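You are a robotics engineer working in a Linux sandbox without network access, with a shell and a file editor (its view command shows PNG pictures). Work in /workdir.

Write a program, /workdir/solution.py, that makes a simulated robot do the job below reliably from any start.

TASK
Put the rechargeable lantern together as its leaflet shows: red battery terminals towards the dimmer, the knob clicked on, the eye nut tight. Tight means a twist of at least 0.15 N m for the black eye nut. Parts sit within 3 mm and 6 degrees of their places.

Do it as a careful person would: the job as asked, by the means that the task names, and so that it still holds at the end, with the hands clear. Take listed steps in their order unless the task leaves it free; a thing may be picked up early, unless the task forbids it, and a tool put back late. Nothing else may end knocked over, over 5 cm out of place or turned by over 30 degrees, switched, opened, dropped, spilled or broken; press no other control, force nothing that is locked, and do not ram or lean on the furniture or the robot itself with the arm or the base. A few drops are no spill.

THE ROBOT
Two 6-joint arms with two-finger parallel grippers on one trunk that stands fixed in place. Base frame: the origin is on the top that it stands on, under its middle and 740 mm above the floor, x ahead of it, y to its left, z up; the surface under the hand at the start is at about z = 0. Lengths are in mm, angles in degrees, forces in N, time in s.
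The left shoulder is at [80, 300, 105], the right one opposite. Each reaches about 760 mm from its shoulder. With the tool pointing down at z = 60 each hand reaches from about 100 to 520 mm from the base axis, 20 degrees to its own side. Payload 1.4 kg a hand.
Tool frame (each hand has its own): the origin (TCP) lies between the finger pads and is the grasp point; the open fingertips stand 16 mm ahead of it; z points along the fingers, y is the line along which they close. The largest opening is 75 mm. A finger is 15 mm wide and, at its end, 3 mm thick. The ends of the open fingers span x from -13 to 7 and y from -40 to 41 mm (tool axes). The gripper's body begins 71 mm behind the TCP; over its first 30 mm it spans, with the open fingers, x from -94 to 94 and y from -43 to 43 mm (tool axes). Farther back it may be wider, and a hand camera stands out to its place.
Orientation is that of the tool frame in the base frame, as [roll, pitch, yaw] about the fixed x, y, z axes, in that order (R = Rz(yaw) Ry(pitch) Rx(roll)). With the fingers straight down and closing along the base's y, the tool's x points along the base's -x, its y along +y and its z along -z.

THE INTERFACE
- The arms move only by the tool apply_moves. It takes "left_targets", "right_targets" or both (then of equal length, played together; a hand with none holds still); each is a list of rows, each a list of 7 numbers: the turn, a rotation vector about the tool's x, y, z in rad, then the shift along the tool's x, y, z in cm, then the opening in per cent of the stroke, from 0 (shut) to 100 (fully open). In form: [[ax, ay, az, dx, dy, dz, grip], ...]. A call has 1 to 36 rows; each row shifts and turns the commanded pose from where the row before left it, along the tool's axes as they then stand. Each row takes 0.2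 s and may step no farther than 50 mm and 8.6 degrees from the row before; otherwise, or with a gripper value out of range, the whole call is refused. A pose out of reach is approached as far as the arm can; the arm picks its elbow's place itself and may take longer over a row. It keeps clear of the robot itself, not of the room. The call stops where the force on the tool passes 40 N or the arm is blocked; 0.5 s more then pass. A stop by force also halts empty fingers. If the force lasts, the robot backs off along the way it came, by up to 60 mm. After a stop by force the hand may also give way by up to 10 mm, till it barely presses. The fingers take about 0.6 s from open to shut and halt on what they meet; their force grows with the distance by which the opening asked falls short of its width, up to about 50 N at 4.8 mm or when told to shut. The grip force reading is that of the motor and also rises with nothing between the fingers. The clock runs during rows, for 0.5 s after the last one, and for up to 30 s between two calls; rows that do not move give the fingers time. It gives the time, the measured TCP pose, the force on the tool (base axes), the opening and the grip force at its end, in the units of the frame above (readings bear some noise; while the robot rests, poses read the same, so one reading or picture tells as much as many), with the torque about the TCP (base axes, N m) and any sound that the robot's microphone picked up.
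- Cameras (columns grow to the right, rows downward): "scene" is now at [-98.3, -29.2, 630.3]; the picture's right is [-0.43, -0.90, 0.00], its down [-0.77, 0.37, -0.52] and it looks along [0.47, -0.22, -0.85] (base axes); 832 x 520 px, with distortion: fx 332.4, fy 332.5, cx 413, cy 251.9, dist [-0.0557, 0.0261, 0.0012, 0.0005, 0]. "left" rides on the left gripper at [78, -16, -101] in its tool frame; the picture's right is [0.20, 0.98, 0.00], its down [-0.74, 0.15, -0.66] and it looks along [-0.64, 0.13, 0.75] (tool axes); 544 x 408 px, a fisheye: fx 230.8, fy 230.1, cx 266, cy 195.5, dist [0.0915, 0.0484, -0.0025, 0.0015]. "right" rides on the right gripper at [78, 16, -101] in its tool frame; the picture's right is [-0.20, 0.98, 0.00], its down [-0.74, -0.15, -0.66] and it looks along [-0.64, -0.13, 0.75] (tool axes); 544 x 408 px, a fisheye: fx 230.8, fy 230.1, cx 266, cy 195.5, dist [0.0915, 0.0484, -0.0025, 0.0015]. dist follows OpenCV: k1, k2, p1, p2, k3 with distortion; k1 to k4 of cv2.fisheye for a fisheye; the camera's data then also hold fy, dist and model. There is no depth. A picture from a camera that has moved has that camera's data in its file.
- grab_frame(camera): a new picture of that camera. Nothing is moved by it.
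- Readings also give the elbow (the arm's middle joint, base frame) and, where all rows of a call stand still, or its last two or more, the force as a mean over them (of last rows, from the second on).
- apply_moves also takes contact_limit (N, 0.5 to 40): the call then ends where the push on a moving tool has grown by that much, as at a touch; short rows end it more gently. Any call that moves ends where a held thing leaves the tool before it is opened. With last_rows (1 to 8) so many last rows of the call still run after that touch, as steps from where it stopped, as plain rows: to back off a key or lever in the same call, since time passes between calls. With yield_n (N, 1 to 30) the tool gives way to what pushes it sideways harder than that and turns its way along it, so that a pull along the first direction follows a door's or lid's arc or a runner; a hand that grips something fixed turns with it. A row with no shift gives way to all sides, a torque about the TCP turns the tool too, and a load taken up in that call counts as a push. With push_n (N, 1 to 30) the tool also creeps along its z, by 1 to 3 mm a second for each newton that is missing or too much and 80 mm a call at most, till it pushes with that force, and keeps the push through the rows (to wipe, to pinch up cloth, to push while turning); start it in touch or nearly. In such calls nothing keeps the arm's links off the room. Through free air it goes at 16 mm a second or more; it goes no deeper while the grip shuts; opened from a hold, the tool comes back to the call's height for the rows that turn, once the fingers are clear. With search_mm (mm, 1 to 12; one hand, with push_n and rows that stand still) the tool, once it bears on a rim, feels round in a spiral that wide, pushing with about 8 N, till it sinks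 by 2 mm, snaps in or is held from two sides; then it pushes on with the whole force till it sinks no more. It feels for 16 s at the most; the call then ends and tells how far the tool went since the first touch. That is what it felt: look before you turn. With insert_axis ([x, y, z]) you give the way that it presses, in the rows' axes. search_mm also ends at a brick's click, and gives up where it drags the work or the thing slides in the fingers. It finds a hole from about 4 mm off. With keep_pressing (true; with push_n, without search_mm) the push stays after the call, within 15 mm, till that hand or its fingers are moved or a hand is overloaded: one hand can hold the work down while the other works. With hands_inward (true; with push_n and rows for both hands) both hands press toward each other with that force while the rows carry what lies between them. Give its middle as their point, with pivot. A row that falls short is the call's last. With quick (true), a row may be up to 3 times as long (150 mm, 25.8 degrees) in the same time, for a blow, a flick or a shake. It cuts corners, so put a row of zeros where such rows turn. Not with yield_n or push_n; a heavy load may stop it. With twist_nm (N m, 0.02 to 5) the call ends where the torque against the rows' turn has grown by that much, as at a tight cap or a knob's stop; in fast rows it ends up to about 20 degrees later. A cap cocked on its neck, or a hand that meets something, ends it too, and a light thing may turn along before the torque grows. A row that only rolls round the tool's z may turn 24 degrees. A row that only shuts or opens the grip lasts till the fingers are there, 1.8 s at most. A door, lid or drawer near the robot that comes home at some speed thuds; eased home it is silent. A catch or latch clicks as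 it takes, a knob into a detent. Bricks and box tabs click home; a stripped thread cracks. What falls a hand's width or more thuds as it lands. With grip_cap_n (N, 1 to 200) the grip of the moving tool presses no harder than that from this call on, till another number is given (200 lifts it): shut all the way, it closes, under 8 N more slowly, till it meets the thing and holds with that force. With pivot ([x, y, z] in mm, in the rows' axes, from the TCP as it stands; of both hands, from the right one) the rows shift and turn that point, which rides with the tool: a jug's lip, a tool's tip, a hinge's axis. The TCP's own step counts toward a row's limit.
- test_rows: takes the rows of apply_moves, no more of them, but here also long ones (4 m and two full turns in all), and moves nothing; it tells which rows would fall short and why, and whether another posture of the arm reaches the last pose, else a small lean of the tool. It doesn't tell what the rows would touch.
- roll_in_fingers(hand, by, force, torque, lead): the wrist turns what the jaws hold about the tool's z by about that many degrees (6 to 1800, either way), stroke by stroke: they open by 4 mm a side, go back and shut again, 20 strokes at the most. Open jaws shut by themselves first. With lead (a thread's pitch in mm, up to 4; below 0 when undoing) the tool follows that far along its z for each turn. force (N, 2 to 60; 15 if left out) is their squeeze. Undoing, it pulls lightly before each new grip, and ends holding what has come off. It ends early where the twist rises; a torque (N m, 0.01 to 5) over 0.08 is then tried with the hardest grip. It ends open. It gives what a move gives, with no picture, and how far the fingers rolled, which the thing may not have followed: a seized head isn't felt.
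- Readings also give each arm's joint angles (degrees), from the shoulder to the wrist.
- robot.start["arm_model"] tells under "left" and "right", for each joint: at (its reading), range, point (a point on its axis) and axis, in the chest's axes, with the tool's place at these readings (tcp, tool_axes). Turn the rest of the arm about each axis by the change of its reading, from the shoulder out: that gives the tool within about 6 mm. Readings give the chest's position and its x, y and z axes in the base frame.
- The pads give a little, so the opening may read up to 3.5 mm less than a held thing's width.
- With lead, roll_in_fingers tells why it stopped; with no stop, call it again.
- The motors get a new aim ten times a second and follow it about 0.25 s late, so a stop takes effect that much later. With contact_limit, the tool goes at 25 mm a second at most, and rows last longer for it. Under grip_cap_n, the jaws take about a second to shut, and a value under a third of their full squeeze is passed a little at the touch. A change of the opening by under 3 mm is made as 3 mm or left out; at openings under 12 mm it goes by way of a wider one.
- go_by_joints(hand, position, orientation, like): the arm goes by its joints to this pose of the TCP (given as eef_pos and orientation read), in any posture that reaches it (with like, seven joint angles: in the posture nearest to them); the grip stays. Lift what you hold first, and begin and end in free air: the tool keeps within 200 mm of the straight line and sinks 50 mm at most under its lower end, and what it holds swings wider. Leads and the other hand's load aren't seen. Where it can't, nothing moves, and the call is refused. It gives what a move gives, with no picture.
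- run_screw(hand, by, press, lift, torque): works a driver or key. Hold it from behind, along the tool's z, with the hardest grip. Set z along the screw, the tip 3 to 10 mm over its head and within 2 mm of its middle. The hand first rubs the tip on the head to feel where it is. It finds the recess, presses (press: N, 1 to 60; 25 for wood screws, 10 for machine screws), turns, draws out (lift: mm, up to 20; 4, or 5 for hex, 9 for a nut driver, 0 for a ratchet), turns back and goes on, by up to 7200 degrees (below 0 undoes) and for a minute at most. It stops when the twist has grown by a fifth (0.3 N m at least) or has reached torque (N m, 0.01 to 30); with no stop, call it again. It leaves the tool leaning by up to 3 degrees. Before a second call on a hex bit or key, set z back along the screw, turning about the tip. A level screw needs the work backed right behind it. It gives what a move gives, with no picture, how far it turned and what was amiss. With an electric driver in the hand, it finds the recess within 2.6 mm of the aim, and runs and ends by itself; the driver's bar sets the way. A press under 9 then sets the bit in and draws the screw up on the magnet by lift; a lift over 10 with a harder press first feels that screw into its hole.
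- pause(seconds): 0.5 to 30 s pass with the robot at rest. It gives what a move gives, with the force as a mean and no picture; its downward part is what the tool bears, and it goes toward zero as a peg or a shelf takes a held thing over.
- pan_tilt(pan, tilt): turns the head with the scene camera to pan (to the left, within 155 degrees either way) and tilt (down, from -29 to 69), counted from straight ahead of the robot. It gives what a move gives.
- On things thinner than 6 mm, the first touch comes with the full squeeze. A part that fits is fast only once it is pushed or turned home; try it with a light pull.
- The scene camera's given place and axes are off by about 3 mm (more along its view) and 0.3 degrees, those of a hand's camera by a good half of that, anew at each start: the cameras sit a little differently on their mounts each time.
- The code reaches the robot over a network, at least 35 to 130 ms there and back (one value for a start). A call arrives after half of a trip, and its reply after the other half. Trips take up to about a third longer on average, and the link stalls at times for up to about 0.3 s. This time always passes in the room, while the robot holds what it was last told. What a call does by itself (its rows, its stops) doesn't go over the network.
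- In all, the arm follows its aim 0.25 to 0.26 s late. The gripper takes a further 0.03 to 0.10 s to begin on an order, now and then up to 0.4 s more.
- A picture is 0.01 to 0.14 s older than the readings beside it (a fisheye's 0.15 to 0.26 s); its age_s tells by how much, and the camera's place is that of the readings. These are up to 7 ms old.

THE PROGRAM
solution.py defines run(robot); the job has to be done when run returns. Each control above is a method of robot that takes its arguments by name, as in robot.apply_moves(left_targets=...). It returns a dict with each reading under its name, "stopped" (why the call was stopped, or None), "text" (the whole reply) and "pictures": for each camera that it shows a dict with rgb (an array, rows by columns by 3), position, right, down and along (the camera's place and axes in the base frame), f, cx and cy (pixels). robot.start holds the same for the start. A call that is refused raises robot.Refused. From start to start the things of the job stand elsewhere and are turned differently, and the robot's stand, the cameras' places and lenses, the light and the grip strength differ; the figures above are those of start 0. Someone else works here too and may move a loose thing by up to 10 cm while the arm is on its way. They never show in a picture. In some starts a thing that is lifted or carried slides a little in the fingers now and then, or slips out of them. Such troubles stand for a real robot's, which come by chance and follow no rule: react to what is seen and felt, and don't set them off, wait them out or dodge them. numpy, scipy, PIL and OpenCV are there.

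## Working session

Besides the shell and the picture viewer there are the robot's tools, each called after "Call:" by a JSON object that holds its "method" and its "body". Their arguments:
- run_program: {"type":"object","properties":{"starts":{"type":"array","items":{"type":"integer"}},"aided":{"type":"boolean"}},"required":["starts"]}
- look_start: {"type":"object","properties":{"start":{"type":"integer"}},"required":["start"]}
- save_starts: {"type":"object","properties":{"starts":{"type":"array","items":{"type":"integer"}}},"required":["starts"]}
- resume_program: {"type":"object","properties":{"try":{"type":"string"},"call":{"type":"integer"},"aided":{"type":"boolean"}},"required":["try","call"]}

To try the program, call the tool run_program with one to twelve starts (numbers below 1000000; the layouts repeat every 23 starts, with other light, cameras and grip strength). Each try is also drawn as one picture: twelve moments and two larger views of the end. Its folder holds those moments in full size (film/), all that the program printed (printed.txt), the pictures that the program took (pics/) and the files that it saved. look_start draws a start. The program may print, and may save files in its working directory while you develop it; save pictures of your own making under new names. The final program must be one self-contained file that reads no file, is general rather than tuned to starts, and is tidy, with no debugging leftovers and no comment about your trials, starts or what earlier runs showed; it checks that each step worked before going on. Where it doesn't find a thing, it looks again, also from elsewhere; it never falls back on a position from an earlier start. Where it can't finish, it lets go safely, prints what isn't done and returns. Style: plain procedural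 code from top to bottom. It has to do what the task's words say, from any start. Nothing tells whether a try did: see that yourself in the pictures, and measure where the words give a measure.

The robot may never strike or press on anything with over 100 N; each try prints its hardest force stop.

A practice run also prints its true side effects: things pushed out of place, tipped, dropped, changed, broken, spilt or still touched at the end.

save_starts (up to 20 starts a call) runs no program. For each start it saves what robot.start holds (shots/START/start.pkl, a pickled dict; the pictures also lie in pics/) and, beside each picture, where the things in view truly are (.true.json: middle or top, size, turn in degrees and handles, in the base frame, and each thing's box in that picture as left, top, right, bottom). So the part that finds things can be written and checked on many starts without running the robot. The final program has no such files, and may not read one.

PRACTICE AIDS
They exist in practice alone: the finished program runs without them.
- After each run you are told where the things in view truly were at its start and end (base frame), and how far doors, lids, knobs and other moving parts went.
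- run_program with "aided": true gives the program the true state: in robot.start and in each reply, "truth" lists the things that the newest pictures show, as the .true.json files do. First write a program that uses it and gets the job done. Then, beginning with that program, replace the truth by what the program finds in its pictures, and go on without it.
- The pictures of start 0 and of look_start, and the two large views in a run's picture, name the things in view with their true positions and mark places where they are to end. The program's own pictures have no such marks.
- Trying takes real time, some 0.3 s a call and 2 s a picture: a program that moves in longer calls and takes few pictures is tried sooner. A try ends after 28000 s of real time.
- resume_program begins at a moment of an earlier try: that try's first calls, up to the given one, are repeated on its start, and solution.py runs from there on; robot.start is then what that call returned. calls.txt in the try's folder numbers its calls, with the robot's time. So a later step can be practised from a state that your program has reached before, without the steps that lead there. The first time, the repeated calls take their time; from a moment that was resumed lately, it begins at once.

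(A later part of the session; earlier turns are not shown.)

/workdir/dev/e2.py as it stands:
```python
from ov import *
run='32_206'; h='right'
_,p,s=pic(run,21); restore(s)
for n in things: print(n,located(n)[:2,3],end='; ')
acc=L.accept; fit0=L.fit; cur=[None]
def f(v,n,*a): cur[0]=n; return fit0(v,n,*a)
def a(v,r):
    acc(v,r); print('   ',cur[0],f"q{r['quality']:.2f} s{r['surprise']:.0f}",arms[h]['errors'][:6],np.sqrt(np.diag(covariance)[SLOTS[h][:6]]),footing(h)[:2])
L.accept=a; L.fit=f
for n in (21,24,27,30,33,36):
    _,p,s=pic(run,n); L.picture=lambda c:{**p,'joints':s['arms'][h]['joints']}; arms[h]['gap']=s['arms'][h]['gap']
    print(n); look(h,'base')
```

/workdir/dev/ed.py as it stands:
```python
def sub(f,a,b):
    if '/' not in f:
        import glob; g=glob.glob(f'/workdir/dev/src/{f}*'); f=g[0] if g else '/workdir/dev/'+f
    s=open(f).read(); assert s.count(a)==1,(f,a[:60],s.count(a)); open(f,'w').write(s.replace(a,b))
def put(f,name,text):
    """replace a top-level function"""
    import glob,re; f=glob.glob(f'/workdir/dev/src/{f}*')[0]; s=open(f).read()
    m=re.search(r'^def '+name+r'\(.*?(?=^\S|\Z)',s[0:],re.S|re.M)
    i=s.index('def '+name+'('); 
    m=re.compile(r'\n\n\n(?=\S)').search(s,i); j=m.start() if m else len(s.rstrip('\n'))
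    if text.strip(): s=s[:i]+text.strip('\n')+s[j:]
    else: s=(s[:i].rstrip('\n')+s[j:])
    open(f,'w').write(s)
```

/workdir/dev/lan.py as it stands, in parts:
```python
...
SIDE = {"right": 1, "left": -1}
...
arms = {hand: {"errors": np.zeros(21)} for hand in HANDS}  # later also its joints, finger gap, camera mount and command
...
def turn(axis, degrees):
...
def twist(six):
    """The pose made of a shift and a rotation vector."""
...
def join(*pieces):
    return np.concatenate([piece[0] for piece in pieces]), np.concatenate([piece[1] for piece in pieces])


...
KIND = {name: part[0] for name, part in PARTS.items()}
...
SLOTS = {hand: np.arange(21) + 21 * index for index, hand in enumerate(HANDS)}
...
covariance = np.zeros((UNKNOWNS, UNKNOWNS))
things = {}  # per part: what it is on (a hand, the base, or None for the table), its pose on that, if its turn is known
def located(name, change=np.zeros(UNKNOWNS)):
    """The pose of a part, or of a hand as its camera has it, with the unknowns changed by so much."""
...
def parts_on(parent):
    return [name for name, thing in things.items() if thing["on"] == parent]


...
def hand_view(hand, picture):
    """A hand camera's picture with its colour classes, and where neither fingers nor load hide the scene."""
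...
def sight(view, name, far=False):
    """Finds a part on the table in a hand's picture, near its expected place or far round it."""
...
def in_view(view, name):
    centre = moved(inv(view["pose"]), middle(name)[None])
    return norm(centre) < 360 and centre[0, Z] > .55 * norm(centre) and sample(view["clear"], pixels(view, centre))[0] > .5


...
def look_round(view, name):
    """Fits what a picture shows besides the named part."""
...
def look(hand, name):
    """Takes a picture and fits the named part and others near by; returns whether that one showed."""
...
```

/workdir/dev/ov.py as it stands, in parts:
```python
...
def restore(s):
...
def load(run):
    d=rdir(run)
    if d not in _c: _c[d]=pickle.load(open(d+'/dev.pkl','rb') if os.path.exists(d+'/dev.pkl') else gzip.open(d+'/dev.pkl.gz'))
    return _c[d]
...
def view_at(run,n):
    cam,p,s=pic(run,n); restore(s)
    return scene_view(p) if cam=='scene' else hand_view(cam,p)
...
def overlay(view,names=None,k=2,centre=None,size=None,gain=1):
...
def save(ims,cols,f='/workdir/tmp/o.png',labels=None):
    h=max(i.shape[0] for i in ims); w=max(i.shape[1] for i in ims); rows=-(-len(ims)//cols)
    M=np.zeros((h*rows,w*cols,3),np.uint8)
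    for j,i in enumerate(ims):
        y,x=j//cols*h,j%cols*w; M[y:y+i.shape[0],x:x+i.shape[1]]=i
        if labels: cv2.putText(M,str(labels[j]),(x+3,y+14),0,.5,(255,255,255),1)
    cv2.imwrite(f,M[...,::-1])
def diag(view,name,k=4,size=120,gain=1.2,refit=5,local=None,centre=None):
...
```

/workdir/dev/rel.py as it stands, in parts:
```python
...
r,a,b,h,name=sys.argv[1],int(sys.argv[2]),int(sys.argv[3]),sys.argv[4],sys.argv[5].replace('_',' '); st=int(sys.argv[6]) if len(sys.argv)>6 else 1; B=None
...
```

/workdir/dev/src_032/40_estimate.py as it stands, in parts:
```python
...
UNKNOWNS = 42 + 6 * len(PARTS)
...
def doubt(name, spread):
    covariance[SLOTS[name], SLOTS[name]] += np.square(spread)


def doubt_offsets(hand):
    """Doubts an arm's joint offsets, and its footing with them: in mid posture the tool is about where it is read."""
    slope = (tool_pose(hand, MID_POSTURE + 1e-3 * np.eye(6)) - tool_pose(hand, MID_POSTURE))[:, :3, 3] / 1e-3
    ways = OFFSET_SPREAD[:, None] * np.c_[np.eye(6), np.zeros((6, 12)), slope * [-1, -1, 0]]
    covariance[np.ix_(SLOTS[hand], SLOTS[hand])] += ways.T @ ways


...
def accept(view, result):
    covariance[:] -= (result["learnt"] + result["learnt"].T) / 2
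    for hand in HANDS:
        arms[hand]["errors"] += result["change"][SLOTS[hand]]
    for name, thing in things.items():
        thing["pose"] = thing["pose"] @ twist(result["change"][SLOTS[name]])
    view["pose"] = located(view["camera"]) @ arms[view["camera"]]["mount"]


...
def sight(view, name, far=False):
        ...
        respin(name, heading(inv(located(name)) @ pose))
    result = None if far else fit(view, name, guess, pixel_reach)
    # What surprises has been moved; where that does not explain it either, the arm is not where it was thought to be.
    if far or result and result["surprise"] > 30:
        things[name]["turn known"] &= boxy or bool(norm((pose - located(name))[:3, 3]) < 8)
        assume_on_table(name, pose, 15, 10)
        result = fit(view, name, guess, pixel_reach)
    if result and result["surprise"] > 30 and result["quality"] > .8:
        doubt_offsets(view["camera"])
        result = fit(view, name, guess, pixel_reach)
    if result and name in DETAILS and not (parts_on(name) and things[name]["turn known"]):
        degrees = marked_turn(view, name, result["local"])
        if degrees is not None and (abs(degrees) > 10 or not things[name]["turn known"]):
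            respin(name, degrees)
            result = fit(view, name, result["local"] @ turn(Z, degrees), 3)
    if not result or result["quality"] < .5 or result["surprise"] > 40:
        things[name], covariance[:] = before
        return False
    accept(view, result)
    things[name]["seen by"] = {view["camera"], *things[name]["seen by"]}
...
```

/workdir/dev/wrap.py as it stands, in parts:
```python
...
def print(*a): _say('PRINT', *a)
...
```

```bash
cd /workdir/dev && sed -i "s/02\[57\]_/027_/" cal2.py && time python3 cal2.py
```

```text
027_start143 right 7 {'right': (array([ 0.9,  0.3, -0.3, -2.7,  1.5, -0.8]), array([-12.,  -3.])), 'left': (array([-0.5,  0.9, -0.5, -0.2, -0.6, -0.4]), array([-6.,  1.]))}
027_start144 right 7 {'right': (array([ 0.2,  0.2, -0.1, -1.8, -0.5, -3.7]), array([-8., -1.])), 'left': (array([-0., -0., -0., -0.,  0., -0.]), array([-0., -0.]))}
027_start145 right 5 {'right': (array([-0. ,  0.6, -0.3,  1.1,  0.5, -0.2]), array([ 1., -0.])), 'left': (array([ 0.1, -0.1,  0.6,  2.1,  0.1,  1.9]), array([11.,  3.]))}
027_start146 right 7 {'right': (array([ 0.2,  0.4, -0.2, -2.4,  2.6, -4. ]), array([-11.,   6.])), 'left': (array([ 0.,  0.,  0.,  0., -0.,  0.]), array([0., 0.]))}
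027_start147 right 7 {'right': (array([ 0.4,  0.1,  0.2,  0.4,  1.4, -5.6]), array([5., 3.])), 'left': (array([-0.2,  0.3,  0.1,  1.8,  1.4,  2.6]), array([ 8., -1.]))}
027_start148 right 7 {'right': (array([ 0.1,  0.1, -0. , -1.5,  0.1, -0.9]), array([-8., -1.])), 'left': (array([ 2. ,  0.2, -0.1,  0.7,  2.4,  2.8]), array([3., 4.]))}
027_start151 right 7 {'right': (array([-0.3,  0.4,  0.5,  3. ,  0. ,  2.2]), array([11., -2.])), 'left': (array([ 0.7,  0.6, -0.2,  2. ,  0.9,  0.8]), array([8., 2.]))}
027_start152 right 7 {'right': (array([ 0.3,  0.2, -0.6, -4.1,  1.2, -2.7]), array([-20.,   2.])), 'left': (array([0.7, 0.7, 0. , 2.8, 2.4, 0.8]), array([11.,  2.]))}
027_start155 right 7 {'right': (array([-0.2,  0.5, -0.7, -0.7, -0.6, -1.3]), array([-7.,  1.])), 'left': (array([ 0.8,  0.4, -0.3, -2.7,  3.3,  3.6]), array([-11.,   1.]))}
027_start156 right 7 {'right': (array([ 0.6,  0.4, -0.2,  1.7,  1. ,  0.7]), array([4., 1.])), 'left': (array([ 0.,  0.,  0.,  0., -0.,  0.]), array([0., 0.]))}
027_start159 right 7 {'right': (array([-0.6,  0.1,  0. , -2.4, -2.9,  0.1]), array([-10.,  -8.])), 'left': (array([0.3, 0.4, 0. , 2.1, 0.5, 0.3]), array([ 8., -0.]))}
027_start160 right 7 {'right': (array([0.2, 0.6, 0.5, 3.8, 1.4, 1.1]), array([16., -0.])), 'left': (array([ 0. ,  0.1, -0.2, -0.8, -0.2,  0.2]), array([-2.,  4.]))}
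031_start161 right 7 {'right': (array([-0.2,  0. ,  0.1,  0.3,  1.4, -3.2]), array([3., 7.])), 'left': (array([ 0.,  0.,  0.,  0., -0.,  0.]), array([0., 0.]))}
031_start162 right 7 {'right': (array([-0. ,  0.1,  0.3,  1.4, -0.3, -0.9]), array([ 8., -2.])), 'left': (array([-0.6,  0. ,  0.3, -0.9, -1.8, -1.3]), array([-3.,  2.]))}
031_start163 right 7 {'right': (array([ 0.2,  0.3, -0.1,  1.1, -0.6, -4. ]), array([ 4., -0.])), 'left': (array([ 0.7, -0. , -0.4, -1.6,  0.8, -0.6]), array([-10.,   1.]))}
031_start164 right 6 {'right': (array([-0.4,  0.1,  0.4,  1.9, -0.8,  3.2]), array([10., -4.])), 'left': (array([-0.8,  0.6, -1.2, -5.1, -1.9, -0.3]), array([-27.,   3.]))}
031_start165 left 7 {'right': (array([ 0.4,  0.3, -0.4, -0.9,  2.1, -0.5]), array([-7.,  4.])), 'left': (array([-0.2,  0.4,  0.4,  0.1, -0.9,  8. ]), array([-0.,  9.]))}
031_start172 right 7 {'right': (array([-1.1,  0.5,  0.1,  4.4, -1.4, -3.8]), array([18.,  4.])), 'left': (array([ 0.,  0.,  0.,  0., -0.,  0.]), array([0., 0.]))}
031_start173 right 7 {'right': (array([-0.5,  0.2,  0.6,  1.5, -0.3, -2.3]), array([7., 2.])), 'left': (array([-0., -0., -0., -0.,  0., -0.]), array([-0., -0.]))}
031_start176 left 6 {'right': (array([ 0.1,  0.1,  0.2, -1.4,  0.2, -5.1]), array([-7.,  1.])), 'left': (array([ 0. ,  0.4, -0.2, -1.6,  0.8,  0.4]), array([-9., -0.]))}
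031_start177 right 6 {'right': (array([ 0.4,  0.1,  0.3,  1. ,  1.2, -0.2]), array([10., -2.])), 'left': (array([ 0.2,  0. , -0.2, -2.5,  0.8,  3.8]), array([-8.,  2.]))}
031_start179 right 7 {'right': (array([-0.1,  0.2,  0.1,  1.5,  1.1,  0.7]), array([8., 3.])), 'left': (array([ 0.,  0.,  0.,  0., -0.,  0.]), array([0., 0.]))}
031_start180 right 6 {'right': (array([ 0.1,  0.1,  0.2, -0.9,  0.9, -1.7]), array([-2., -0.])), 'left': (array([ 0.8,  0. ,  0.1, -0.1,  2.2, -4.5]), array([ 0., -4.]))}
031_start181 right 7 {'right': (array([ 0.4,  0.2, -0.1, -0.4,  0.8,  1.3]), array([-1., -2.])), 'left': (array([ 0.5, -0.1,  0.5,  2.7,  2. , -1.7]), array([12., -4.]))}
032_start189 right 7 {'right': (array([ 0.9,  0.4, -0.3, -2.6,  1.6, -0.8]), array([-11.,  -4.])), 'left': (array([-0.6,  0.8, -0.4, -0.3, -0.7, -0.1]), array([-5.,  1.]))}
032_start190 right 7 {'right': (array([ 0.4,  0.2, -0.3, -1.7, -0.5, -3.5]), array([-11.,  -1.])), 'left': (array([ 0.,  0.,  0.,  0., -0.,  0.]), array([0., 0.]))}
032_start191 right 5 {'right': (array([ 0.1,  0.8, -0.7,  1.2,  0.5, -0.1]), array([ 3., -1.])), 'left': (array([ 0. , -0.2,  0.6,  2. ,  0. ,  1.6]), array([11.,  4.]))}
032_start192 right 7 {'right': (array([ 0.4,  0.3, -0.4, -2.5,  2.7, -3.8]), array([-11.,   9.])), 'left': (array([-0., -0., -0., -0.,  0., -0.]), array([-0., -0.]))}
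032_start193 right 7 {'right': (array([ 0.1,  0.1,  0.3,  0.3,  1. , -5.7]), array([2., 4.])), 'left': (array([0.1, 0.1, 0.2, 1.8, 1.4, 2.7]), array([ 7., -1.]))}
032_start194 right 7 {'right': (array([-0.2,  0.1, -0. , -1.5,  0.3, -0.9]), array([-7., -1.])), 'left': (array([ 1. ,  0.1, -0.1,  0.7,  2.5,  2.4]), array([4., 0.]))}
032_start197 right 7 {'right': (array([-0. ,  0.3,  0.5,  3. , -0.1,  2.1]), array([13., -3.])), 'left': (array([-0. ,  0.2, -0.2,  1.6,  0.1,  1.2]), array([6., 1.]))}
032_start198 right 7 {'right': (array([ 0.5,  0.1, -0.5, -4.1,  1.1, -2.6]), array([-19.,  -0.])), 'left': (array([0.7, 0.8, 0.2, 2.8, 2.5, 0.9]), array([11.,  1.]))}
032_start201 right 7 {'right': (array([ 0. ,  0.4, -0.5, -0.9, -0.9, -1.5]), array([-8., -2.])), 'left': (array([-0., -0., -0., -0.,  0., -0.]), array([-0., -0.]))}
032_start203 right 6 {'right': (array([ 0.2,  0.3,  0. , -0.5,  1. , -1.6]), array([-2., -0.])), 'left': (array([ 0.6,  0. ,  0.1, -0.1,  2.1, -4.4]), array([-1., -6.]))}
032_start205 right 7 {'right': (array([-0.8,  0.2, -0.1, -2.3, -3. ,  0. ]), array([-9., -6.])), 'left': (array([0. , 0.4, 0.2, 2.2, 0.5, 0.2]), array([9., 0.]))}
032_start206 right 7 {'right': (array([-1.9,  0.9,  0.8,  3.9,  1.4,  0.9]), array([17., 11.])), 'left': (array([ 2. ,  0.4, -0.2, -1. , -0.1,  0.7]), array([-5., 10.]))}
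real	0m11.719s
user	0m10.586s
sys	0m0.820s
```

```bash
cd /workdir/dev && cat > cal3.py <<'EOF'
from ov import *
import sys
from multiprocessing import Pool
data=pickle.load(open('/workdir/tmp/cal.pkl','rb'))
def one(i):
    it=data[i]; h=it['hand']; restore(it['state']); ev=[]
    do=L.doubt_offsets
    def d2(hh): ev.append('D'); do(hh)
    L.doubt_offsets=d2
    k=0
    for n,p,gap,cal in it['looks']:
        arms[h]['gap']=gap; arms[h]['calibrated']=cal; L.picture=lambda c:p
        if cal:
            v=hand_view(h,p); look_round(v,'base')
            if in_view(v,'base'): sight(v,'base')
        else: k+=look(h,'base')
    L.doubt_offsets=do
    P,Q=[],[]
    for n in parts_on(None):
        if things[n]['seen by']:
            c=[t for kd,t in it['truth'] if kd==KIND[n]]
            if c:
                t=min(c,key=lambda t:norm(t-located(n)[:2,3])); P.append(t); Q.append(located(n)[:2,3])
    P,Q=np.array(P,float),np.array(Q); a,b=P-P.mean(0),Q-Q.mean(0)
    th=np.arctan2((a[:,0]*b[:,1]-a[:,1]*b[:,0]).sum(),(a*b).sum()); R=turn(Z,np.degrees(th))[:2,:2]
    res=norm(b-a@R.T,axis=1)
    return it['run'],len(P),k,np.degrees(th),norm(Q.mean(0)-P.mean(0)),norm(Q-P,axis=1).max(),res.max(),''.join(ev),arms[h]['errors'][:6]-it['end'][h][:6],np.sqrt(covariance[SLOTS[h][0],SLOTS[h][0]])
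if __name__=='__main__':
    with Pool(2) as pool: R=pool.map(one,range(len(data)))
    for r in R:
        if len(sys.argv)>1 or abs(r[3])>.9 or r[5]>10 or r[6]>4 or r[7]: print(r[0],r[1],r[2],'rot %.2f shift %.1f max %.1f res %.1f'%r[3:7],r[7],r[8].round(1),'sd %.2f'%r[9])
    A=np.array([r[3:7] for r in R]); print('rms',np.sqrt((A**2).mean(0)),'max',abs(A).max(0),'seen',np.mean([r[1] for r in R]),'offs',np.sqrt(np.mean([r[8]**2 for r in R],0)))
EOF
export OMP_NUM_THREADS=1 OPENBLAS_NUM_THREADS=1; time python3 cal3.py all
```

```text
027_start143 7 5 rot -0.18 shift 3.7 max 4.5 res 1.9  [-0.4  0.4 -0.8  0.4  0.1 -0. ] sd 0.51
027_start144 9 5 rot -0.16 shift 0.5 max 1.8 res 1.3  [-0.2  0.1 -0.3 -0.   0.1  0.2] sd 0.46
027_start145 5 5 rot -0.04 shift 0.6 max 1.7 res 1.4  [ 0.2 -0.4  0.3 -0.1  0.1  0.1] sd 0.51
027_start146 5 5 rot -0.82 shift 0.6 max 4.8 res 1.4  [ 0.1 -0.  -0.5 -0.   0.1  0.2] sd 0.67
027_start147 8 5 rot -0.76 shift 5.1 max 8.0 res 3.5  [-0.8  0.4 -0.7  0.1 -0.1 -0. ] sd 0.59
027_start148 6 5 rot -0.33 shift 1.1 max 3.3 res 1.0  [-0.3  0.1 -0.1 -0.3  0.2  0.1] sd 0.51
027_start151 9 5 rot -0.08 shift 1.3 max 3.3 res 2.0  [ 0.1 -0.3  0.2 -0.1  0.1 -0.1] sd 0.43
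027_start152 7 5 rot -0.07 shift 3.1 max 4.8 res 1.7  [ 0.2  0.5 -0.5  0.1 -0.   0. ] sd 0.48
027_start155 9 5 rot -0.12 shift 1.0 max 1.9 res 1.1  [-0.1 -0.   0.  -0.1  0.  -0.1] sd 0.52
027_start156 8 5 rot 0.85 shift 2.9 max 5.4 res 1.7  [ 0.3 -0.4  0.6 -0.4 -0.  -0.1] sd 0.44
027_start159 8 5 rot -0.10 shift 1.2 max 2.5 res 2.7  [-0.2  0.2 -0.5  0.4  0.1  0.3] sd 0.39
027_start160 7 5 rot -0.49 shift 1.7 max 3.3 res 2.0  [-0.2 -0.2  0.4 -0.4  0.  -0.1] sd 0.53
031_start161 9 5 rot -0.04 shift 2.5 max 3.7 res 1.7  [ 0.1  0.1 -0.1  0.  -0.2 -0.2] sd 0.54
031_start162 6 5 rot -0.21 shift 2.0 max 3.3 res 2.0  [-0.3 -0.  -0.2  0.  -0.1  0.1] sd 0.53
031_start163 7 5 rot 0.25 shift 1.3 max 2.6 res 1.7  [-0.3 -0.3  0.2 -0.1 -0.2 -0.3] sd 0.58
031_start164 9 5 rot 0.58 shift 1.3 max 4.5 res 2.3  [ 0.1  0.2 -0.3  0.  -0.1 -0.3] sd 0.49
031_start165 7 5 rot -0.73 shift 2.1 max 5.2 res 0.8  [ 0.6 -0.3 -0.1 -0.   0.  -0.3] sd 0.45
031_start172 9 5 rot -0.43 shift 3.4 max 5.5 res 1.1  [ 0.5 -0.2  0.7 -0.8  0.1  0. ] sd 0.48
031_start173 7 5 rot -0.30 shift 2.4 max 3.6 res 1.4  [ 0.1  0.1 -0.3 -0.2  0.2 -0.1] sd 0.57
031_start176 7 5 rot -0.18 shift 4.4 max 5.2 res 1.3  [ 0.3 -0.1  0.2 -0.1  0.1 -0.1] sd 0.37
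031_start177 6 5 rot -1.01 shift 7.4 max 10.3 res 1.6  [-1.2  0.  -0.1 -0.   0.1  0. ] sd 0.51
031_start179 8 5 rot -0.31 shift 3.3 max 4.9 res 1.6  [-0.1  0.1 -0.2 -0.  -0.1 -0.2] sd 0.52
031_start180 6 5 rot -0.26 shift 3.3 max 5.3 res 3.7  [ 0.   0.1 -0.2  0.2 -0.2 -0.2] sd 0.41
031_start181 6 5 rot 1.05 shift 2.0 max 5.4 res 3.4  [ 0.3  0.1 -0.1 -0.3 -0.  -0.1] sd 0.55
032_start189 7 5 rot 0.30 shift 4.2 max 5.3 res 1.1  [-0.3  0.  -0.2 -0.1 -0.3 -0.1] sd 0.48
032_start190 9 5 rot 0.08 shift 1.1 max 2.9 res 2.0  [-0.1 -0.1 -0.  -0.2  0.1  0.1] sd 0.43
032_start191 4 5 rot -0.44 shift 2.8 max 4.9 res 1.6  [-0.5 -0.5  0.6 -0.3  0.  -0.2] sd 0.52
032_start192 6 5 rot -0.91 shift 2.3 max 5.1 res 0.8  [-0.6  0.3 -0.4 -0.1 -0.2 -0.2] sd 0.61
032_start193 8 5 rot -0.37 shift 1.2 max 3.4 res 2.7  [ 0.   0.2 -0.4  0.   0.4  0.2] sd 0.53
032_start194 6 5 rot -0.36 shift 1.1 max 2.7 res 0.8  [-0.1  0.1 -0.1 -0.3  0.   0.2] sd 0.53
032_start197 7 5 rot 0.01 shift 1.1 max 1.9 res 1.2  [-0.  -0.   0.  -0.1  0.1 -0.1] sd 0.51
032_start198 10 5 rot -0.09 shift 1.3 max 4.1 res 2.9 D [ 0.3 -0.2  0.  -0.4  0.2  0.7] sd 0.48
032_start201 9 5 rot 0.59 shift 2.0 max 4.4 res 2.8  [ 0.1  0.4 -0.6  0.2  0.1 -0.1] sd 0.53
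032_start203 6 5 rot -0.08 shift 2.7 max 4.4 res 2.6  [-0.  -0.  -0.1 -0.1 -0.3 -0.3] sd 0.44
032_start205 7 5 rot 0.73 shift 0.2 max 3.4 res 2.2  [ 0.4 -0.2 -0.1  0.2 -0.  -0.2] sd 0.52
032_start206 8 5 rot -2.22 shift 5.2 max 13.3 res 1.4 D [ 0.  -0.7  0.1 -0.4 -0.1  0.1] sd 0.57
rms [0.61 2.78 4.99 2.  ] max [ 2.22  7.38 13.28  3.74] seen 7.277777777777778 offs [0.37 0.27 0.36 0.25 0.14 0.21]
real	0m24.609s
user	0m44.531s
sys	0m0.316s
```

```bash
cd /workdir/dev && cat > e3.py <<'EOF'
from ov import *
v=view_at('32_206',21)
ims=[overlay(v,None,1)]
print(sight(v,'base'),arms['right']['errors'][:6]); ims.append(overlay(v,None,1))
print(sight(v,'first battery'),arms['right']['errors'][:6]); ims.append(overlay(v,None,1))
ims.append(diag(v,'first battery',4,100,refit=0))
save(ims,2)
EOF
python3 e3.py; python3 e2.py
```

```text
True [ 0.03  0.24  0.3  -0.72  1.98 -0.78]
True [ 0.04  0.18  0.22 -0.55  2.06 -0.31]
column [ 528.2  -455.53]; nut [ 332.82 -295.89]; first battery [ 214.6  -201.43]; dimmer [254.   131.16]; second battery [236.44 -70.49]; deck [328.27  14.88]; knob [ 263.45 -177.9 ]; base [ 381.51 -124.91]; hood [ 222.68 -304.69]; globe [ 532.4  -343.39]; reflector [ 585.57 -497.95]; 21
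    base q0.78 s2 [ 0.03  0.24  0.3  -0.72  1.98 -0.78] [0.78 0.59 0.73 1.02 0.38 2.38] [-2.01  6.03]
    first battery q0.56 s4 [ 0.04  0.18  0.22 -0.55  2.06 -0.31] [0.77 0.59 0.73 0.95 0.37 2.22] [-1.76  5.87]
    second battery q0.92 s3 [-0.05  0.13  0.27  2.89  1.03  1.6 ] [1.08 0.86 1.06 1.33 0.62 2.95] [12.92  1.64]
    globe q0.70 s3 [-0.17  0.22  0.4   3.31  1.23  1.99] [1.07 0.82 1.01 1.08 0.4  2.36] [15.38  2.32]
    nut q0.83 s0 [-0.16  0.21  0.4   3.32  1.23  1.94] [1.07 0.82 1.01 1.   0.4  2.17] [15.42  2.26]
    knob q0.87 s1 [-0.15  0.19  0.41  3.54  1.24  1.51] [1.04 0.82 1.01 0.96 0.39 2.07] [16.35  2.29]
24
    base q0.87 s8 [-0.44  1.16 -0.39  3.97  1.26 -0.28] [0.86 0.68 0.86 0.45 0.29 0.84] [14.27  5.08]
    deck q0.94 s1 [-0.47  1.25 -0.48  3.96  1.32 -0.32] [0.79 0.65 0.84 0.42 0.28 0.78] [13.82  5.19]
27
    base q0.95 s10 [-0.55  0.2   1.12  3.46  1.32 -0.07] [0.76 0.43 0.53 0.29 0.21 0.5 ] [18.78  5.32]
    hood q0.90 s2 [-0.63  0.21  1.13  3.39  1.34  0.06] [0.72 0.42 0.51 0.27 0.2  0.47] [18.3  5.7]
    first battery q0.84 s3 [-0.68  0.24  1.06  3.49  1.29 -0.09] [0.71 0.42 0.51 0.27 0.2  0.46] [18.42  5.93]
    second battery q0.92 s8 [-1.2   0.03  1.32  3.32  1.27  0.03] [0.68 0.39 0.48 0.26 0.2  0.45] [18.54  8.05]
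    nut q0.82 s13 [-1.83  0.66  0.48  3.51  1.14  0.1 ] [0.64 0.34 0.42 0.25 0.19 0.42] [15.42  9.72]
30
    base q0.91 s13 [-1.97  0.53  0.46  3.66  0.97  0.26] [0.63 0.3  0.39 0.23 0.17 0.34] [16.17  9.64]
    first battery q0.84 s6 [-2.    0.49  0.46  3.68  1.06  0.58] [0.63 0.3  0.39 0.22 0.17 0.31] [16.25  9.77]
    second battery q0.93 s2 [-2.    0.49  0.43  3.7   1.09  0.61] [0.63 0.29 0.38 0.22 0.16 0.3 ] [16.27  9.82]
    knob q0.87 s1 [-1.99  0.5   0.42  3.71  1.09  0.61] [0.62 0.29 0.38 0.22 0.16 0.3 ] [16.21  9.72]
33
    base q0.67 s5 [-1.98  0.52  0.5   3.7   1.06  0.76] [0.62 0.26 0.32 0.21 0.16 0.28] [16.46  9.51]
    deck q0.94 s2 [-1.98  0.48  0.55  3.68  1.07  0.69] [0.62 0.25 0.31 0.21 0.16 0.27] [16.59  9.65]
    second battery q0.95 s4 [-1.97  0.47  0.57  3.67  1.04  0.69] [0.62 0.24 0.3  0.2  0.16 0.26] [16.64  9.47]
36
    base q0.88 s3 [-1.95  0.43  0.56  3.66  1.12  0.76] [0.61 0.24 0.29 0.2  0.15 0.25] [16.54  9.6 ]
    deck q0.95 s6 [-2.09  0.49  0.55  3.64  1.2   0.81] [0.61 0.24 0.29 0.19 0.14 0.25] [16.57 10.31]
    hood q0.92 s12 [-2.12  0.32  0.76  3.45  1.18  0.89] [0.59 0.23 0.28 0.18 0.14 0.25] [16.78 10.11]
    first battery q0.79 s11 [-2.01  0.3   0.8   3.46  1.17  0.92] [0.59 0.23 0.27 0.18 0.14 0.25] [17.04  9.18]
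    second battery q0.87 s1 [-2.01  0.3   0.79  3.47  1.17  0.92] [0.59 0.23 0.27 0.18 0.14 0.25] [17.01  9.16]
    knob q0.88 s0 [-1.97  0.31  0.78  3.47  1.17  0.91] [0.58 0.22 0.27 0.18 0.14 0.25] [16.91  8.99]
```

View /workdir/tmp/o.png

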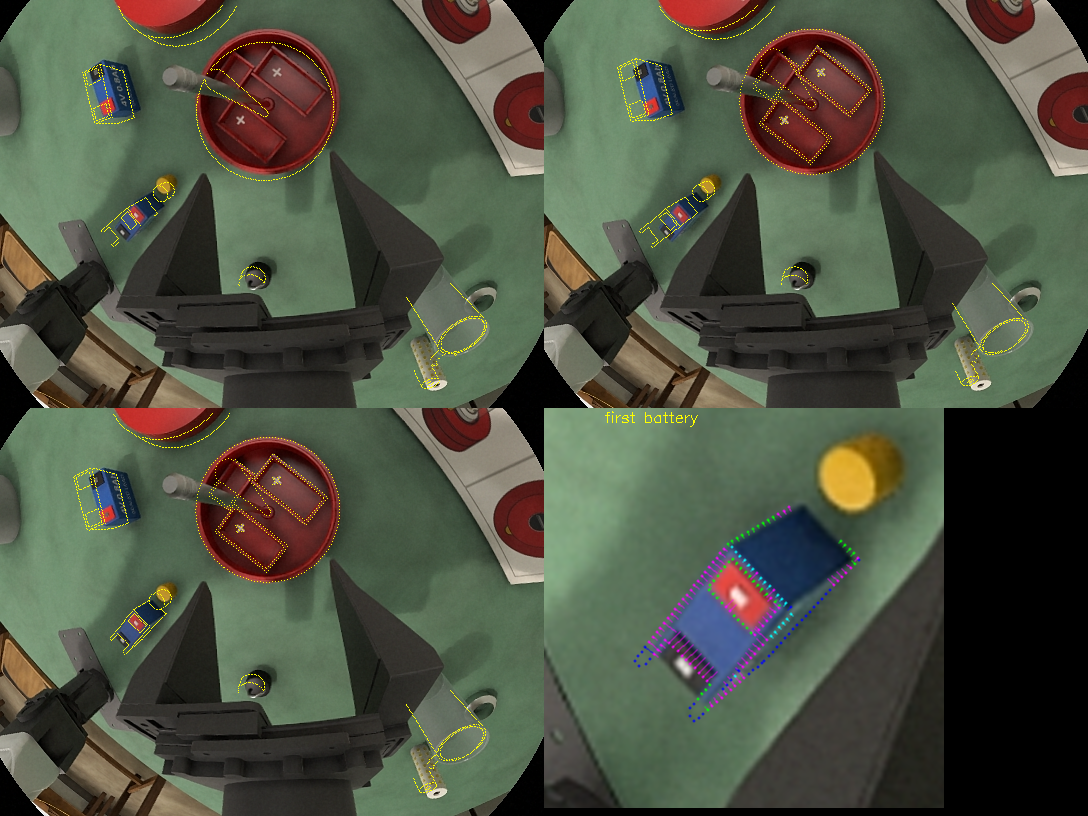

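```bash
cd /workdir/dev && cat > e.py <<'EOF'
from ed import *
sub('40','''        doubt_offsets(view["camera"])
        result = fit''','''        doubt_offsets(view["camera"])
        for part in parts_on(None):
            doubt(part, [5, 5, 0, 0, 0, 3])
        result = fit''')
EOF
python3 e.py; python3 build.py; export OMP_NUM_THREADS=1 OPENBLAS_NUM_THREADS=1; python3 cal3.py
cp src/40_estimate.py /workdir/tmp/40a.py
cat > e.py <<'EOF'
from ed import *
sub('40','''    for name, thing in things.items():
        thing["pose"] = thing["pose"] @ twist(result["change"][SLOTS[name]])
''','''    T = np.eye(UNKNOWNS); cam = view["camera"]
    for name, thing in things.items():
        old = thing["pose"]
        thing["pose"] = thing["pose"] @ twist(result["change"][SLOTS[name]])
        if thing["on"] is None and cam in thing["seen by"] :
            d = (thing["pose"] - old)[:3, 3] - result["change"][SLOTS[cam][18:]]
            T[SLOTS[name][:3], SLOTS[cam][0]] = thing["pose"][:3, :3].T @ np.cross([0, 0, np.radians(SIDE[cam])], d)
    covariance[:] = T @ covariance @ T.T
''')
EOF
python3 e.py; python3 build.py; python3 cal3.py; cp src/40_estimate.py /workdir/tmp/40c.py; cp /workdir/tmp/40a.py src/40_estimate.py
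```

```text
031_start177 6 5 rot -1.01 shift 7.4 max 10.3 res 1.6  [-1.2  0.  -0.1 -0.   0.1  0. ] sd 0.51
031_start181 6 5 rot 1.05 shift 2.0 max 5.4 res 3.4  [ 0.3  0.1 -0.1 -0.3 -0.  -0.1] sd 0.55
032_start192 6 5 rot -0.91 shift 2.3 max 5.1 res 0.8  [-0.6  0.3 -0.4 -0.1 -0.2 -0.2] sd 0.61
032_start198 10 5 rot -0.38 shift 2.5 max 4.1 res 2.3 D [-0.1 -0.1 -0.1 -0.1  0.1  0.4] sd 0.55
032_start206 8 5 rot -1.01 shift 3.4 max 7.4 res 1.6 D [ 1.3 -0.7  0.1 -0.3 -0.1  0.3] sd 0.71
rms [0.51 2.72 4.64 1.98] max [ 1.05  7.38 10.31  3.74] seen 7.277777777777778 offs [0.42 0.26 0.36 0.24 0.14 0.19]
027_start146 5 5 rot -0.92 shift 0.5 max 5.4 res 1.3  [ 0.  -0.  -0.5 -0.   0.1  0.2] sd 0.68
027_start147 8 5 rot -0.92 shift 5.2 max 8.7 res 3.6  [-1.   0.4 -0.7  0.1 -0.1 -0. ] sd 0.59
031_start177 6 5 rot -1.00 shift 7.3 max 10.2 res 1.6  [-1.2  0.  -0.1 -0.   0.1  0. ] sd 0.51
031_start181 6 5 rot 1.03 shift 1.8 max 5.4 res 3.5  [ 0.2  0.  -0.1 -0.2 -0.1 -0.2] sd 0.55
032_start198 10 5 rot -0.55 shift 2.7 max 4.8 res 2.4 D [-0.3 -0.1 -0.1 -0.1  0.1  0.4] sd 0.44
032_start206 8 5 rot -1.12 shift 3.3 max 7.7 res 1.5 D [ 1.2 -0.7  0.1 -0.3 -0.1  0.3] sd 0.70
rms [0.53 2.74 4.74 1.98] max [ 1.12  7.32 10.23  3.72] seen 7.305555555555555 offs [0.41 0.26 0.35 0.24 0.14 0.19]
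```

```bash
cd /workdir/dev && cat src/52_fallen.py; sed -n 1,176p src/20_shapes.py
```

```text
# ---------------------------------------------------------------- parts that have fallen

# The ways that a kind can lie on the table other than upright, as turns about its x and y.
FALLS = {"battery": [(0, 90), (0, -90), (90, 0), (-90, 0), (180, 0)], "dimmer": [(90, 0), (-90, 0), (0, 90), (0, -90)],
         "knob": [(0, 90), (0, 180)], "column": [(0, 90)], "globe": [(0, 90)], "nut": [(0, 90), (0, 128)],
         "hood": [(0, 180)], "deck": [(0, 180)]}
BRIGHT = ("red", "blue", "yellow", "table")  # the colour classes that no other one is taken for

fallen = set()  # the parts that may lie in any pose at all


def grounded(name, poses):
    """These poses, raised or lowered until the part just touches the table."""
    faces, paint = SHAPES[KIND[name]]
    return shift(z=-moved(poses, faces[paint != PAINT["eye"], 0])[..., Z].min(-1)) @ poses


def rests(name):
    """The poses in which a part lies still on the table with its middle over the origin, upright first."""
    about_x, about_y = np.transpose([(0, 0)] + FALLS.get(KIND[name], []))
    return grounded(name, turn(X, about_x) @ turn(Y, about_y) @ shift(z=-HEIGHT[name] / 2))


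def strewn(name, count):
    """Points all over a part, their normals scaled to add up to its outline, and their paints."""
    faces, paint = SHAPES[KIND[name]]
    areas = norm(normals(faces), axis=1) / 2
    face = np.searchsorted(np.cumsum(areas), (np.arange(count) + .5) / count * areas.sum())
    a, b, c, d = faces[face].transpose(1, 0, 2)
    u, v = np.outer([.7549, .5698], np.arange(count))[..., None] % 1
    near, far = a + u * (b - a), d + u * (c - d)
    normal = np.cross((1 - v) * (b - a) + v * (c - d), far - near) * 4 / count / areas[face, None]
    return near + v * (far - near), normal, paint[face]


def weigh_pixels(view, name):
    """Adds to a view how much each pixel speaks for or against each paint, given the other parts; and how far those are."""
    others = [posed(inv(view["pose"]) @ located(part), PLAIN[KIND[part]]) for part in things if part != name]
    half_x, half_y = room["half"] - 10
    others += [posed(inv(view["pose"]) @ room["table"], block(0, 0, half_x, half_y, (0, -9), ("table", None, -9)))]
    others += [posed(inv(view["pose"]) @ pose, SHAPES["leaflet"]) for pose in room["leaflets"]]
    faces, paint = join(view["hand"], *others)
    face, view["depth"] = render(view, faces)
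    known = np.append(paint, PAINT["blank"])[face]
    shiny = view["steel"] * (1 - view["black"])
    # Black and green take on the red of the base, and the column has yellow dots.
    shown = {**view, "steel": np.maximum(shiny, .35 * view["steel"]), "green": np.maximum(view["green"], .4 * view["table"]),
             "black": np.maximum(view["black"], .3 * view["red"] * ramp(view["image"].mean(2), 50, 35)),
             "white": np.maximum(view["white"], view["yellow"]), "hole": 3 * view["hole"], "blank": .33 + .67 * shiny}
    view["votes"] = {}
    for own in set(SHAPES[KIND[name]][1]):
        alike = (COLOUR == COLOUR[own]) | ~np.isin(COLOUR, BRIGHT) & (COLOUR[own] not in BRIGHT)
        explained = cv2.dilate(np.float32(alike[known]), np.ones((3, 3)))
        view["votes"][own] = np.minimum((shown[COLOUR[own]] - .35) / .65, 9 * (1 - explained)) * view["clear"]
    beyond = (face < 0) | (face >= len(faces) - len(room["leaflets"]) * len(SHAPES["leaflet"][0]))
    view["on table"] = cv2.erode(np.float32(~beyond), np.ones((25, 25)))


def agreement(views, surface, poses, place):
    """How well a part at each of these poses near a place covers what the pictures show of it, up to about 1."""
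    points, normal, paint = surface
    total = 0
    for view in views:
        local = inv(view["pose"]) @ poses
        at = moved(local, points)
        far, uv = norm(at, axis=-1), pixels(view, at)
        share = (normal @ np.swapaxes(local[:, :3, :3], 1, 2) * -at).sum(2).clip(0) / far ** 3
        share *= norm(place - view["pose"][:3, 3]) ** 2 * (far < sample(view["depth"], uv) + 4)
        for own in set(paint):
            total = total + (sample(view["votes"][own], uv[:, paint == own]) * share[:, paint == own]).sum(1)
    return total / len(views)


def likely_places(views, name, near):
    """The three places where the pictures agree best on a patch of a part's colours."""
    line = np.arange(-130, 131, 5)
    places = near * [1, 1, 0] + grid(line, line, np.arange(8, 190, 8))
    places = places[(table_margin(places) > 0) & (distance(places, room["fixed"]) > 0)]
    space = np.minimum(distance(places, obstacles(name)), places[:, Z] - 5)
    places = places[(space < HEIGHT[name] / 2 + 15) & ((space > -4) | (norm((places - middle("base"))[:, :2], axis=1) < 8))]
    strength, found = 0, []
    for view in views:
        size = min(RADIUS[name], 25) * view["f"] / norm(near - view["pose"][:3, 3]) / 2
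        patch = np.max([votes for own, votes in view["votes"].items() if COLOUR[own] not in ("hole", "blank")], 0)
        patch = patch.clip(0, 1) * view["on table"]
        patch = cv2.GaussianBlur(patch, (0, 0), size) - cv2.GaussianBlur(patch, (0, 0), 4 * size)
        strength = strength + sample(patch, pixels(view, moved(inv(view["pose"]), places))).clip(0) ** .7
    for _ in range(3):
        found.append(places[strength.argmax()])
        strength[norm(places - found[-1], axis=1) < max(30, RADIUS[name])] = -1
    return found


def climb(views, name, place, poses, spread):
    """Improves on these poses by random steps of shrinking spread, dropping the worse ones; returns the best and its agreement."""
    surface = strewn(name, 300)
    for scale in np.geomspace(1, .08, 16):
        centres = shift(*moved(poses, np.array([[0, 0, HEIGHT[name] / 2]]))[:, 0].T)
        steps = dice.normal(size=(max(8, 300 // len(poses)), len(poses), 6)) * spread * scale
        steps[0] = 0
        tried = centres @ twist(steps) @ inv(centres) @ poses
        scores = agreement(views, surface, tried.reshape(-1, 4, 4), place).reshape(len(steps), -1)
        scores -= (grounded(name, tried) - tried)[..., Z, 3].clip(3) / 50
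        better = np.argsort(-scores.max(0))[:max(2, len(poses) * 3 // 4)]
        poses = tried[scores.argmax(0)[better], better]
    centre = shift(z=HEIGHT[name] / 2)
    twins = poses[0] @ centre @ np.array([np.eye(4), turn(X, 180), turn(Y, 180), turn(Z, 180)]) @ inv(centre)
    twins = twins[(twins[:, Z, Z] > -.3) | (KIND[name] in ("battery", "knob")) | (twins[:, Z, Z] == poses[0, Z, Z])]
    scores = agreement(views, strewn(name, 4000), twins, place)
    return scores.max(), twins[scores.argmax()]


def on_table(name, pose):
    """Whether a part at this pose is too low, and too far from the base and the deck, to lie on anything else."""
    under = [part for part in {"base", "deck"} & set(things) - {name} if norm((located(part) - pose)[:2, 3]) < RADIUS[part]]
    return not under and (pose - grounded(name, pose))[Z, 3] < 9


def lie_of(views, name, place):
    """The pose in which a part lies at a place: still on the table, unless it leans on something."""
    starts = shift(*place[:2]) @ turn(Z, np.arange(0, 360, 15))
    lies = [climb(views, name, place, starts @ rest, [6, 6, 1, 0, 0, 12]) for rest in rests(name)]
    lies = [(score, grounded(name, pose) if on_table(name, pose) else pose) for score, pose in lies]
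    if distance(place, obstacles(name)) < np.hypot(RADIUS[name], HEIGHT[name] / 2):
        turns = np.r_[Rotation.random(200, 1).as_rotvec(degrees=True), grid([0], [0], range(0, 360, 20))]
        tumbled = shift(*place) @ twist(np.c_[0 * turns, turns]) @ shift(z=-HEIGHT[name] / 2)
        score, pose = climb(views, name, place, tumbled, [5, 5, 5, 15, 15, 15])
        lies.append((.92 * score, pose))
    return max(lies, key=lambda lie: lie[0])[1]
# ---------------------------------------------------------------- shapes of the parts and of the hand

# Each paint is a colour class and a brightness.  "blank" gives no edges, "eye" is the room that
# the nut's eye may take up, and "finger" is the robot's own.
PAINTS = {
    "table": ("table", 100), "red": ("red", 90), "dark red": ("red", 50),
    "blue": ("blue", 90), "dark blue": ("blue", 55), "yellow": ("yellow", 140), "ochre": ("yellow", 100),
    "white": ("white", 205), "grey": ("white", 130),
    "steel": ("steel", 120), "black": ("black", 25), "sheen": ("black", 55), "green": ("green", 70),
    "glass": ("glass", 120), "rim": ("glass", 150), "hole": ("hole", 20),
    "blank": ("blank", 0), "eye": ("blank", 0), "finger": ("finger", 50)}
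PAINT = {name: index for index, name in enumerate(PAINTS)}
COLOUR = np.array([colour for colour, _ in PAINTS.values()])
BRIGHTNESS = np.array([brightness for _, brightness in PAINTS.values()])
# What is shiny, pale or green has no sure colour against its background.
VAGUE = np.isin(list(PAINTS), ("steel", "sheen", "glass", "rim", "white", "grey", "green", "hole", "dark blue"))

# Cross sections of a finger: z, then its span in x and in y from the pad.
FINGER = np.array([(-72, -95, 8, 3, 26), (-54, -95, 8, 2, 25), (-39, -59, 8, 1, 22), (-12, -28, 7.5, 0, 9), (16, -3, 7.5, 0, 3)])
# Its outline as the hand's camera sees it: x, y from the pad, z.
FINGER_OUTLINE = np.array([(7.1, 19.3, -41.8), (7.2, 7.1, -12.9), (7, 2.4, 14.3), (6.1, 0, 14.8), (-4.3, -.2, 14.2),
                           (-18.4, -.1, -1.8), (-41.3, 1.4, -27.7)])


def loft(rings, paints):
    """The quadrangles that join each ring of points to the next, and their paints."""
    rings = np.array(rings, float)
    ahead = np.roll(rings, -1, 1)
    faces = np.stack([rings[:-1], ahead[:-1], ahead[1:], rings[1:]], 2)
    return faces.reshape(-1, 4, 3), np.repeat([PAINT[paint] for paint in paints], rings.shape[1])


def lathe(start, *steps, at=(0, 0), sides=40):
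    """A turned shape, from (radius, z) along steps of (paint, radius, z)."""
    angle = np.arange(sides) * 2 * np.pi / sides
    circle = np.c_[np.cos(angle), np.sin(angle)]
    rings = [np.c_[circle * r + at, np.full(sides, z)] for r, z in [start] + [step[1:] for step in steps]]
    return loft(rings, [step[0] for step in steps])


def oblong(x0, x1, y0, y1, z):
    return [(x0, y0, z), (x1, y0, z), (x1, y1, z), (x0, y1, z)]


def block(x, y, half_x, half_y, start, *steps):
    """Like lathe for oblongs; the radius counts from their outline, and None closes the face."""
    rings = [oblong(x, x, y, y, z) if r is None else oblong(x - half_x - r, x + half_x + r, y - half_y - r, y + half_y + r, z)
             for r, z in [start] + [step[1:] for step in steps]]
    return loft(rings, [step[0] for step in steps])


def join(*pieces):
    return np.concatenate([piece[0] for piece in pieces]), np.concatenate([piece[1] for piece in pieces])


def posed(pose, piece):
    return moved(pose, piece[0].reshape(-1, 3)).reshape(-1, 4, 3), piece[1]


def with_seams(piece):
    """Adds the rows (face, side, face beyond that side) that edges are drawn from."""
    corners, open_sides, seams = np.round(piece[0] * 50).astype(int).tolist(), {}, []
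    for face, side in np.ndindex(len(corners), 4):
        a, b = tuple(corners[face][side]), tuple(corners[face][(side + 1) % 4])
        if a != b and (b, a) in open_sides:
            other, other_side = open_sides[b, a]
            seams += [(face, side, other), (other, other_side, face)]
        open_sides[a, b] = face, side
    return piece[0], piece[1], np.array(seams)


def spot(x, y, z, radius, paint):
    return lathe((0, z - .1), (paint, radius, z + .1), (paint, 0, z + .1), at=(x, y), sides=16)


def patch(x, y, z, half_x, half_y, paint):
    return block(x, y, half_x, half_y, (None, z - .1), (paint, 0, z + .1), (paint, None, z + .1))


def pocket(x, y, half_x, half_y):
    return block(x, y, half_x, half_y, (2.2, 4), ("dark red", 2.2, 14), ("red", 0, 14), ("dark red", 0, 4))


def hand_shape(gap):
    pieces = [block(-43, 0, 51, 43, (None, -92), ("finger", 0, -92), ("finger", 0, -62), ("finger", None, -62))]
    for side in (1, -1):
        rings = [oblong(x0 - 1.5, x1 + 1.5, *sorted(side * (gap / 2 + np.array([y0 - .6, y1 + 1]))), z)
                 for z, x0, x1, y0, y1 in FINGER]
        pieces.append(loft(rings + [[np.mean(rings[-1], 0)] * 4], ["finger"] * len(FINGER)))
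    return join(*pieces)


def hand_balls(hand, gap):
    """Rows of (x, y, z, radius, radius that the robot keeps clear of itself) that fill the gripper and its camera."""
    balls = [(x, y, -76, 15, 23) for x in (-80, -56, -31, -6) for y in (-30, -10, 10, 30)]
    balls += [(x, y, -69, 6.5, 0) for x in (-90, 3) for y in range(-27, 28, 9)]
    balls += [(-44, 0, z, 31, 31) for z in (-108, -140, -170)]
    balls += [(x, SIDE[hand] * (x + 44) * .135, -119, 11, 0) for x in (-4, 11, 26, 41, 56)]
    balls.append((84, SIDE[hand] * 17, -108, 19, 8))
    for z, count in ((14.5, 3), (6, 3), (-5, 3), (-18, 3), (-34, 3), (-52, 4), (-64, 4)):
        x1, y0, y1 = (np.interp(z, FINGER[:, 0], column) for column in FINGER.T[2:])
        radius = (y1 - y0) / 2
        x0 = np.interp(z + radius / 2, *FINGER.T[:2])
        balls += [(x, side * (gap / 2 + y0 + radius), z, radius, radius)
                  for x in np.linspace(x0 + radius, x1 - radius, count) for side in (1, -1)]
    return np.array(balls, float)


ROD_TOP = 158.5
SHAPES = {
    "base": lathe((0, 0), ("dark red", 58, 0), ("dark red", 58, 23), ("dark red", 54.3, 23), ("dark red", 54.3, 27.5),
                  ("dark red", 52, 27.5), ("dark red", 52, 4), ("dark red", 6, 4), ("dark red", 6, 10), ("dark red", 2.9, 10),
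                  ("steel", 2.9, ROD_TOP - 2), ("steel", 2, ROD_TOP), ("steel", 0, ROD_TOP)),
    "battery": join(block(0, 0, 11, 25, (None, 0), ("dark blue", 0, 0), ("dark blue", 0, 34), ("blue", None, 34)),
                    patch(0, -17, 34.2, 8, 6, "red"), patch(0, 17, 34.2, 8, 6, "black")),
    "dimmer": join(block(0, 0, 15, 8, (None, 0), ("black", 0, 0), ("black", 0, 23.4), ("green", 0, 25), ("green", None, 25)),
                   lathe((6.9, 25), ("steel", 6.9, 34), ("steel", 3, 34), ("steel", 3, 54), ("steel", 0, 54), sides=20)),
    "deck": lathe((0, 0), ("dark red", 58, 0), ("dark red", 58, 23.3), ("red", 13.5, 23.3), ("dark red", 13.5, 35),
                  ("red", 3.8, 35), ("hole", 0, 35)),
    "knob": lathe((0, 0), ("hole", 3.2, 0), ("ochre", 8.4, 0), ("ochre", 8.4, 15), ("yellow", 0, 15), sides=24),
    "reflector": lathe((14.4, 0), ("blank", 22, 0), ("blank", 22, 7.5), ("steel", 14.4, 13), ("blank", 14.4, 0)),
    "column": lathe((0, 0), ("grey", 11.3, 0), ("grey", 11.5, 6), ("grey", 11.5, 58), ("grey", 11.3, 64),
                    ("white", 3.6, 64), ("blank", 0, 64), sides=28),
    "globe": lathe((22.6, 0), ("glass", 25, 0), ("glass", 25, 84), ("rim", 22.6, 84), ("glass", 22.6, 0)),
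    "hood": lathe((0, 0), ("dark red", 22, 0), ("dark red", 22, 5), ("dark red", 40, 5), ("dark red", 40, 7.5),
                  ("red", 14, 17), ("dark red", 14, 27), ("red", 3.6, 27), ("hole", 0, 27)),
    "nut": join(lathe((0, 0), ("black", 14, 0), ("black", 14, 15), ("sheen", 0, 15), sides=28),
                lathe((0, 15), ("eye", 9, 19), ("eye", 10, 26), ("eye", 0, 32), sides=8)),
    "leaflet": loft([[(0, 0, 0)] * 4, oblong(-210, 210, -96, 45, 0), oblong(-210, 210, 38, 45, 265), [(0, 42, 265)] * 4],
                    ["blank"] * 3)}
# What shows the turn of the base and the deck: more shape, and marks as (class, x, y, z) on them and what they carry.
DETAILS = {
    "base": join(pocket(0, -38, 16.25, 9.1), *[piece for x in (26, -26) for piece in (
        pocket(x, 3, 12.35, 26.3), patch(x, -11.4, 4.2, 4.45, .8, "white"), patch(x, -11.4, 4.25, .8, 4.45, "white"))]),
    "deck": spot(0, -38, 23.5, 4, "hole")}
MARKS = {"base": [("pale", 26, -11.4, 4), ("pale", -26, -11.4, 4)],
         "battery": [("blue", 0, 0, 34), ("black", 0, 17, 34)],
         "dimmer": [("green", 11, 0, 25), ("green", -11, 0, 25), ("pale", 0, 0, 52)],
         "deck": [("hole", 0, -38, 24), ("pale", 0, -51, 24)],
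         "knob": [("yellow", 0, 0, 15)]}

# The room a kind takes up, as upright solids: (half x, half y, rounding, wall thickness, height).
FULL = 1e4
BULK = {
    "base": [(0, 0, 58, 6, 29), (0, 0, 52, FULL, 14), (0, 0, 3, FULL, ROD_TOP)],
    "battery": [(11, 25, 0, FULL, 35)],
    "dimmer": [(15, 8, 0, FULL, 25), (0, 0, 7, FULL, 34), (0, 0, 3, FULL, 54)],
    "deck": [(0, 0, 58, FULL, 24), (0, 0, 27.6, 2, 27), (0, 0, 13.5, FULL, 35)],
    "knob": [(0, 0, 8.5, FULL, 15)],
    "reflector": [(0, 0, 22, FULL, 13)],
    "column": [(0, 0, 12, FULL, 64)],
    "globe": [(0, 0, 25, FULL, 84)],
    "hood": [(0, 0, 40, FULL, 9), (0, 0, 26, FULL, 14), (0, 0, 14, FULL, 27)],
    "nut": [(0, 0, 14, FULL, 15), (0, 0, 10, FULL, 31)]}
# The parts in the leaflet's order: kind, main colour and seat on the base.  The dimmer sits towards -y,
# and so does a battery's red terminal.
PARTS = {
    "base": ("base", "red", (0, 0, 0)),
    "first battery": ("battery", "blue", (26, 3, 4.5)),
    "second battery": ("battery", "blue", (-26, 3, 4.5)),
    "dimmer": ("dimmer", "dark", (0, -38, 4)),
    "deck": ("deck", "red", (0, 0, 24)),
    "knob": ("knob", "yellow", (0, -38, 48)),
    "reflector": ("reflector", "steel", (0, 0, 47)),
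    "column": ("column", "white", (0, 0, 59)),
    "globe": ("globe", "glass", (0, 0, 47)),
    "hood": ("hood", "red", (0, 0, 125.5)),
    "nut": ("nut", "black", (0, 0, 152.5))}
KIND = {name: part[0] for name, part in PARTS.items()}
BOXY = [name for name, kind in KIND.items() if kind in ("battery", "dimmer")]
MAIN_COLOUR = {name: part[1] for name, part in PARTS.items()}
SEAT = {name: shift(*part[2]) for name, part in PARTS.items()}
RADIUS = {name: np.hypot(*BULK[kind][0][:2]) + BULK[kind][0][2] for name, kind in KIND.items()}
HEIGHT = {name: max(solid[4] for solid in BULK[kind]) for name, kind in KIND.items()}
PLAIN = {kind: with_seams(shape) for kind, shape in SHAPES.items()}
DETAILED = {kind: with_seams(join(SHAPES[kind], detail)) for kind, detail in DETAILS.items()}
```

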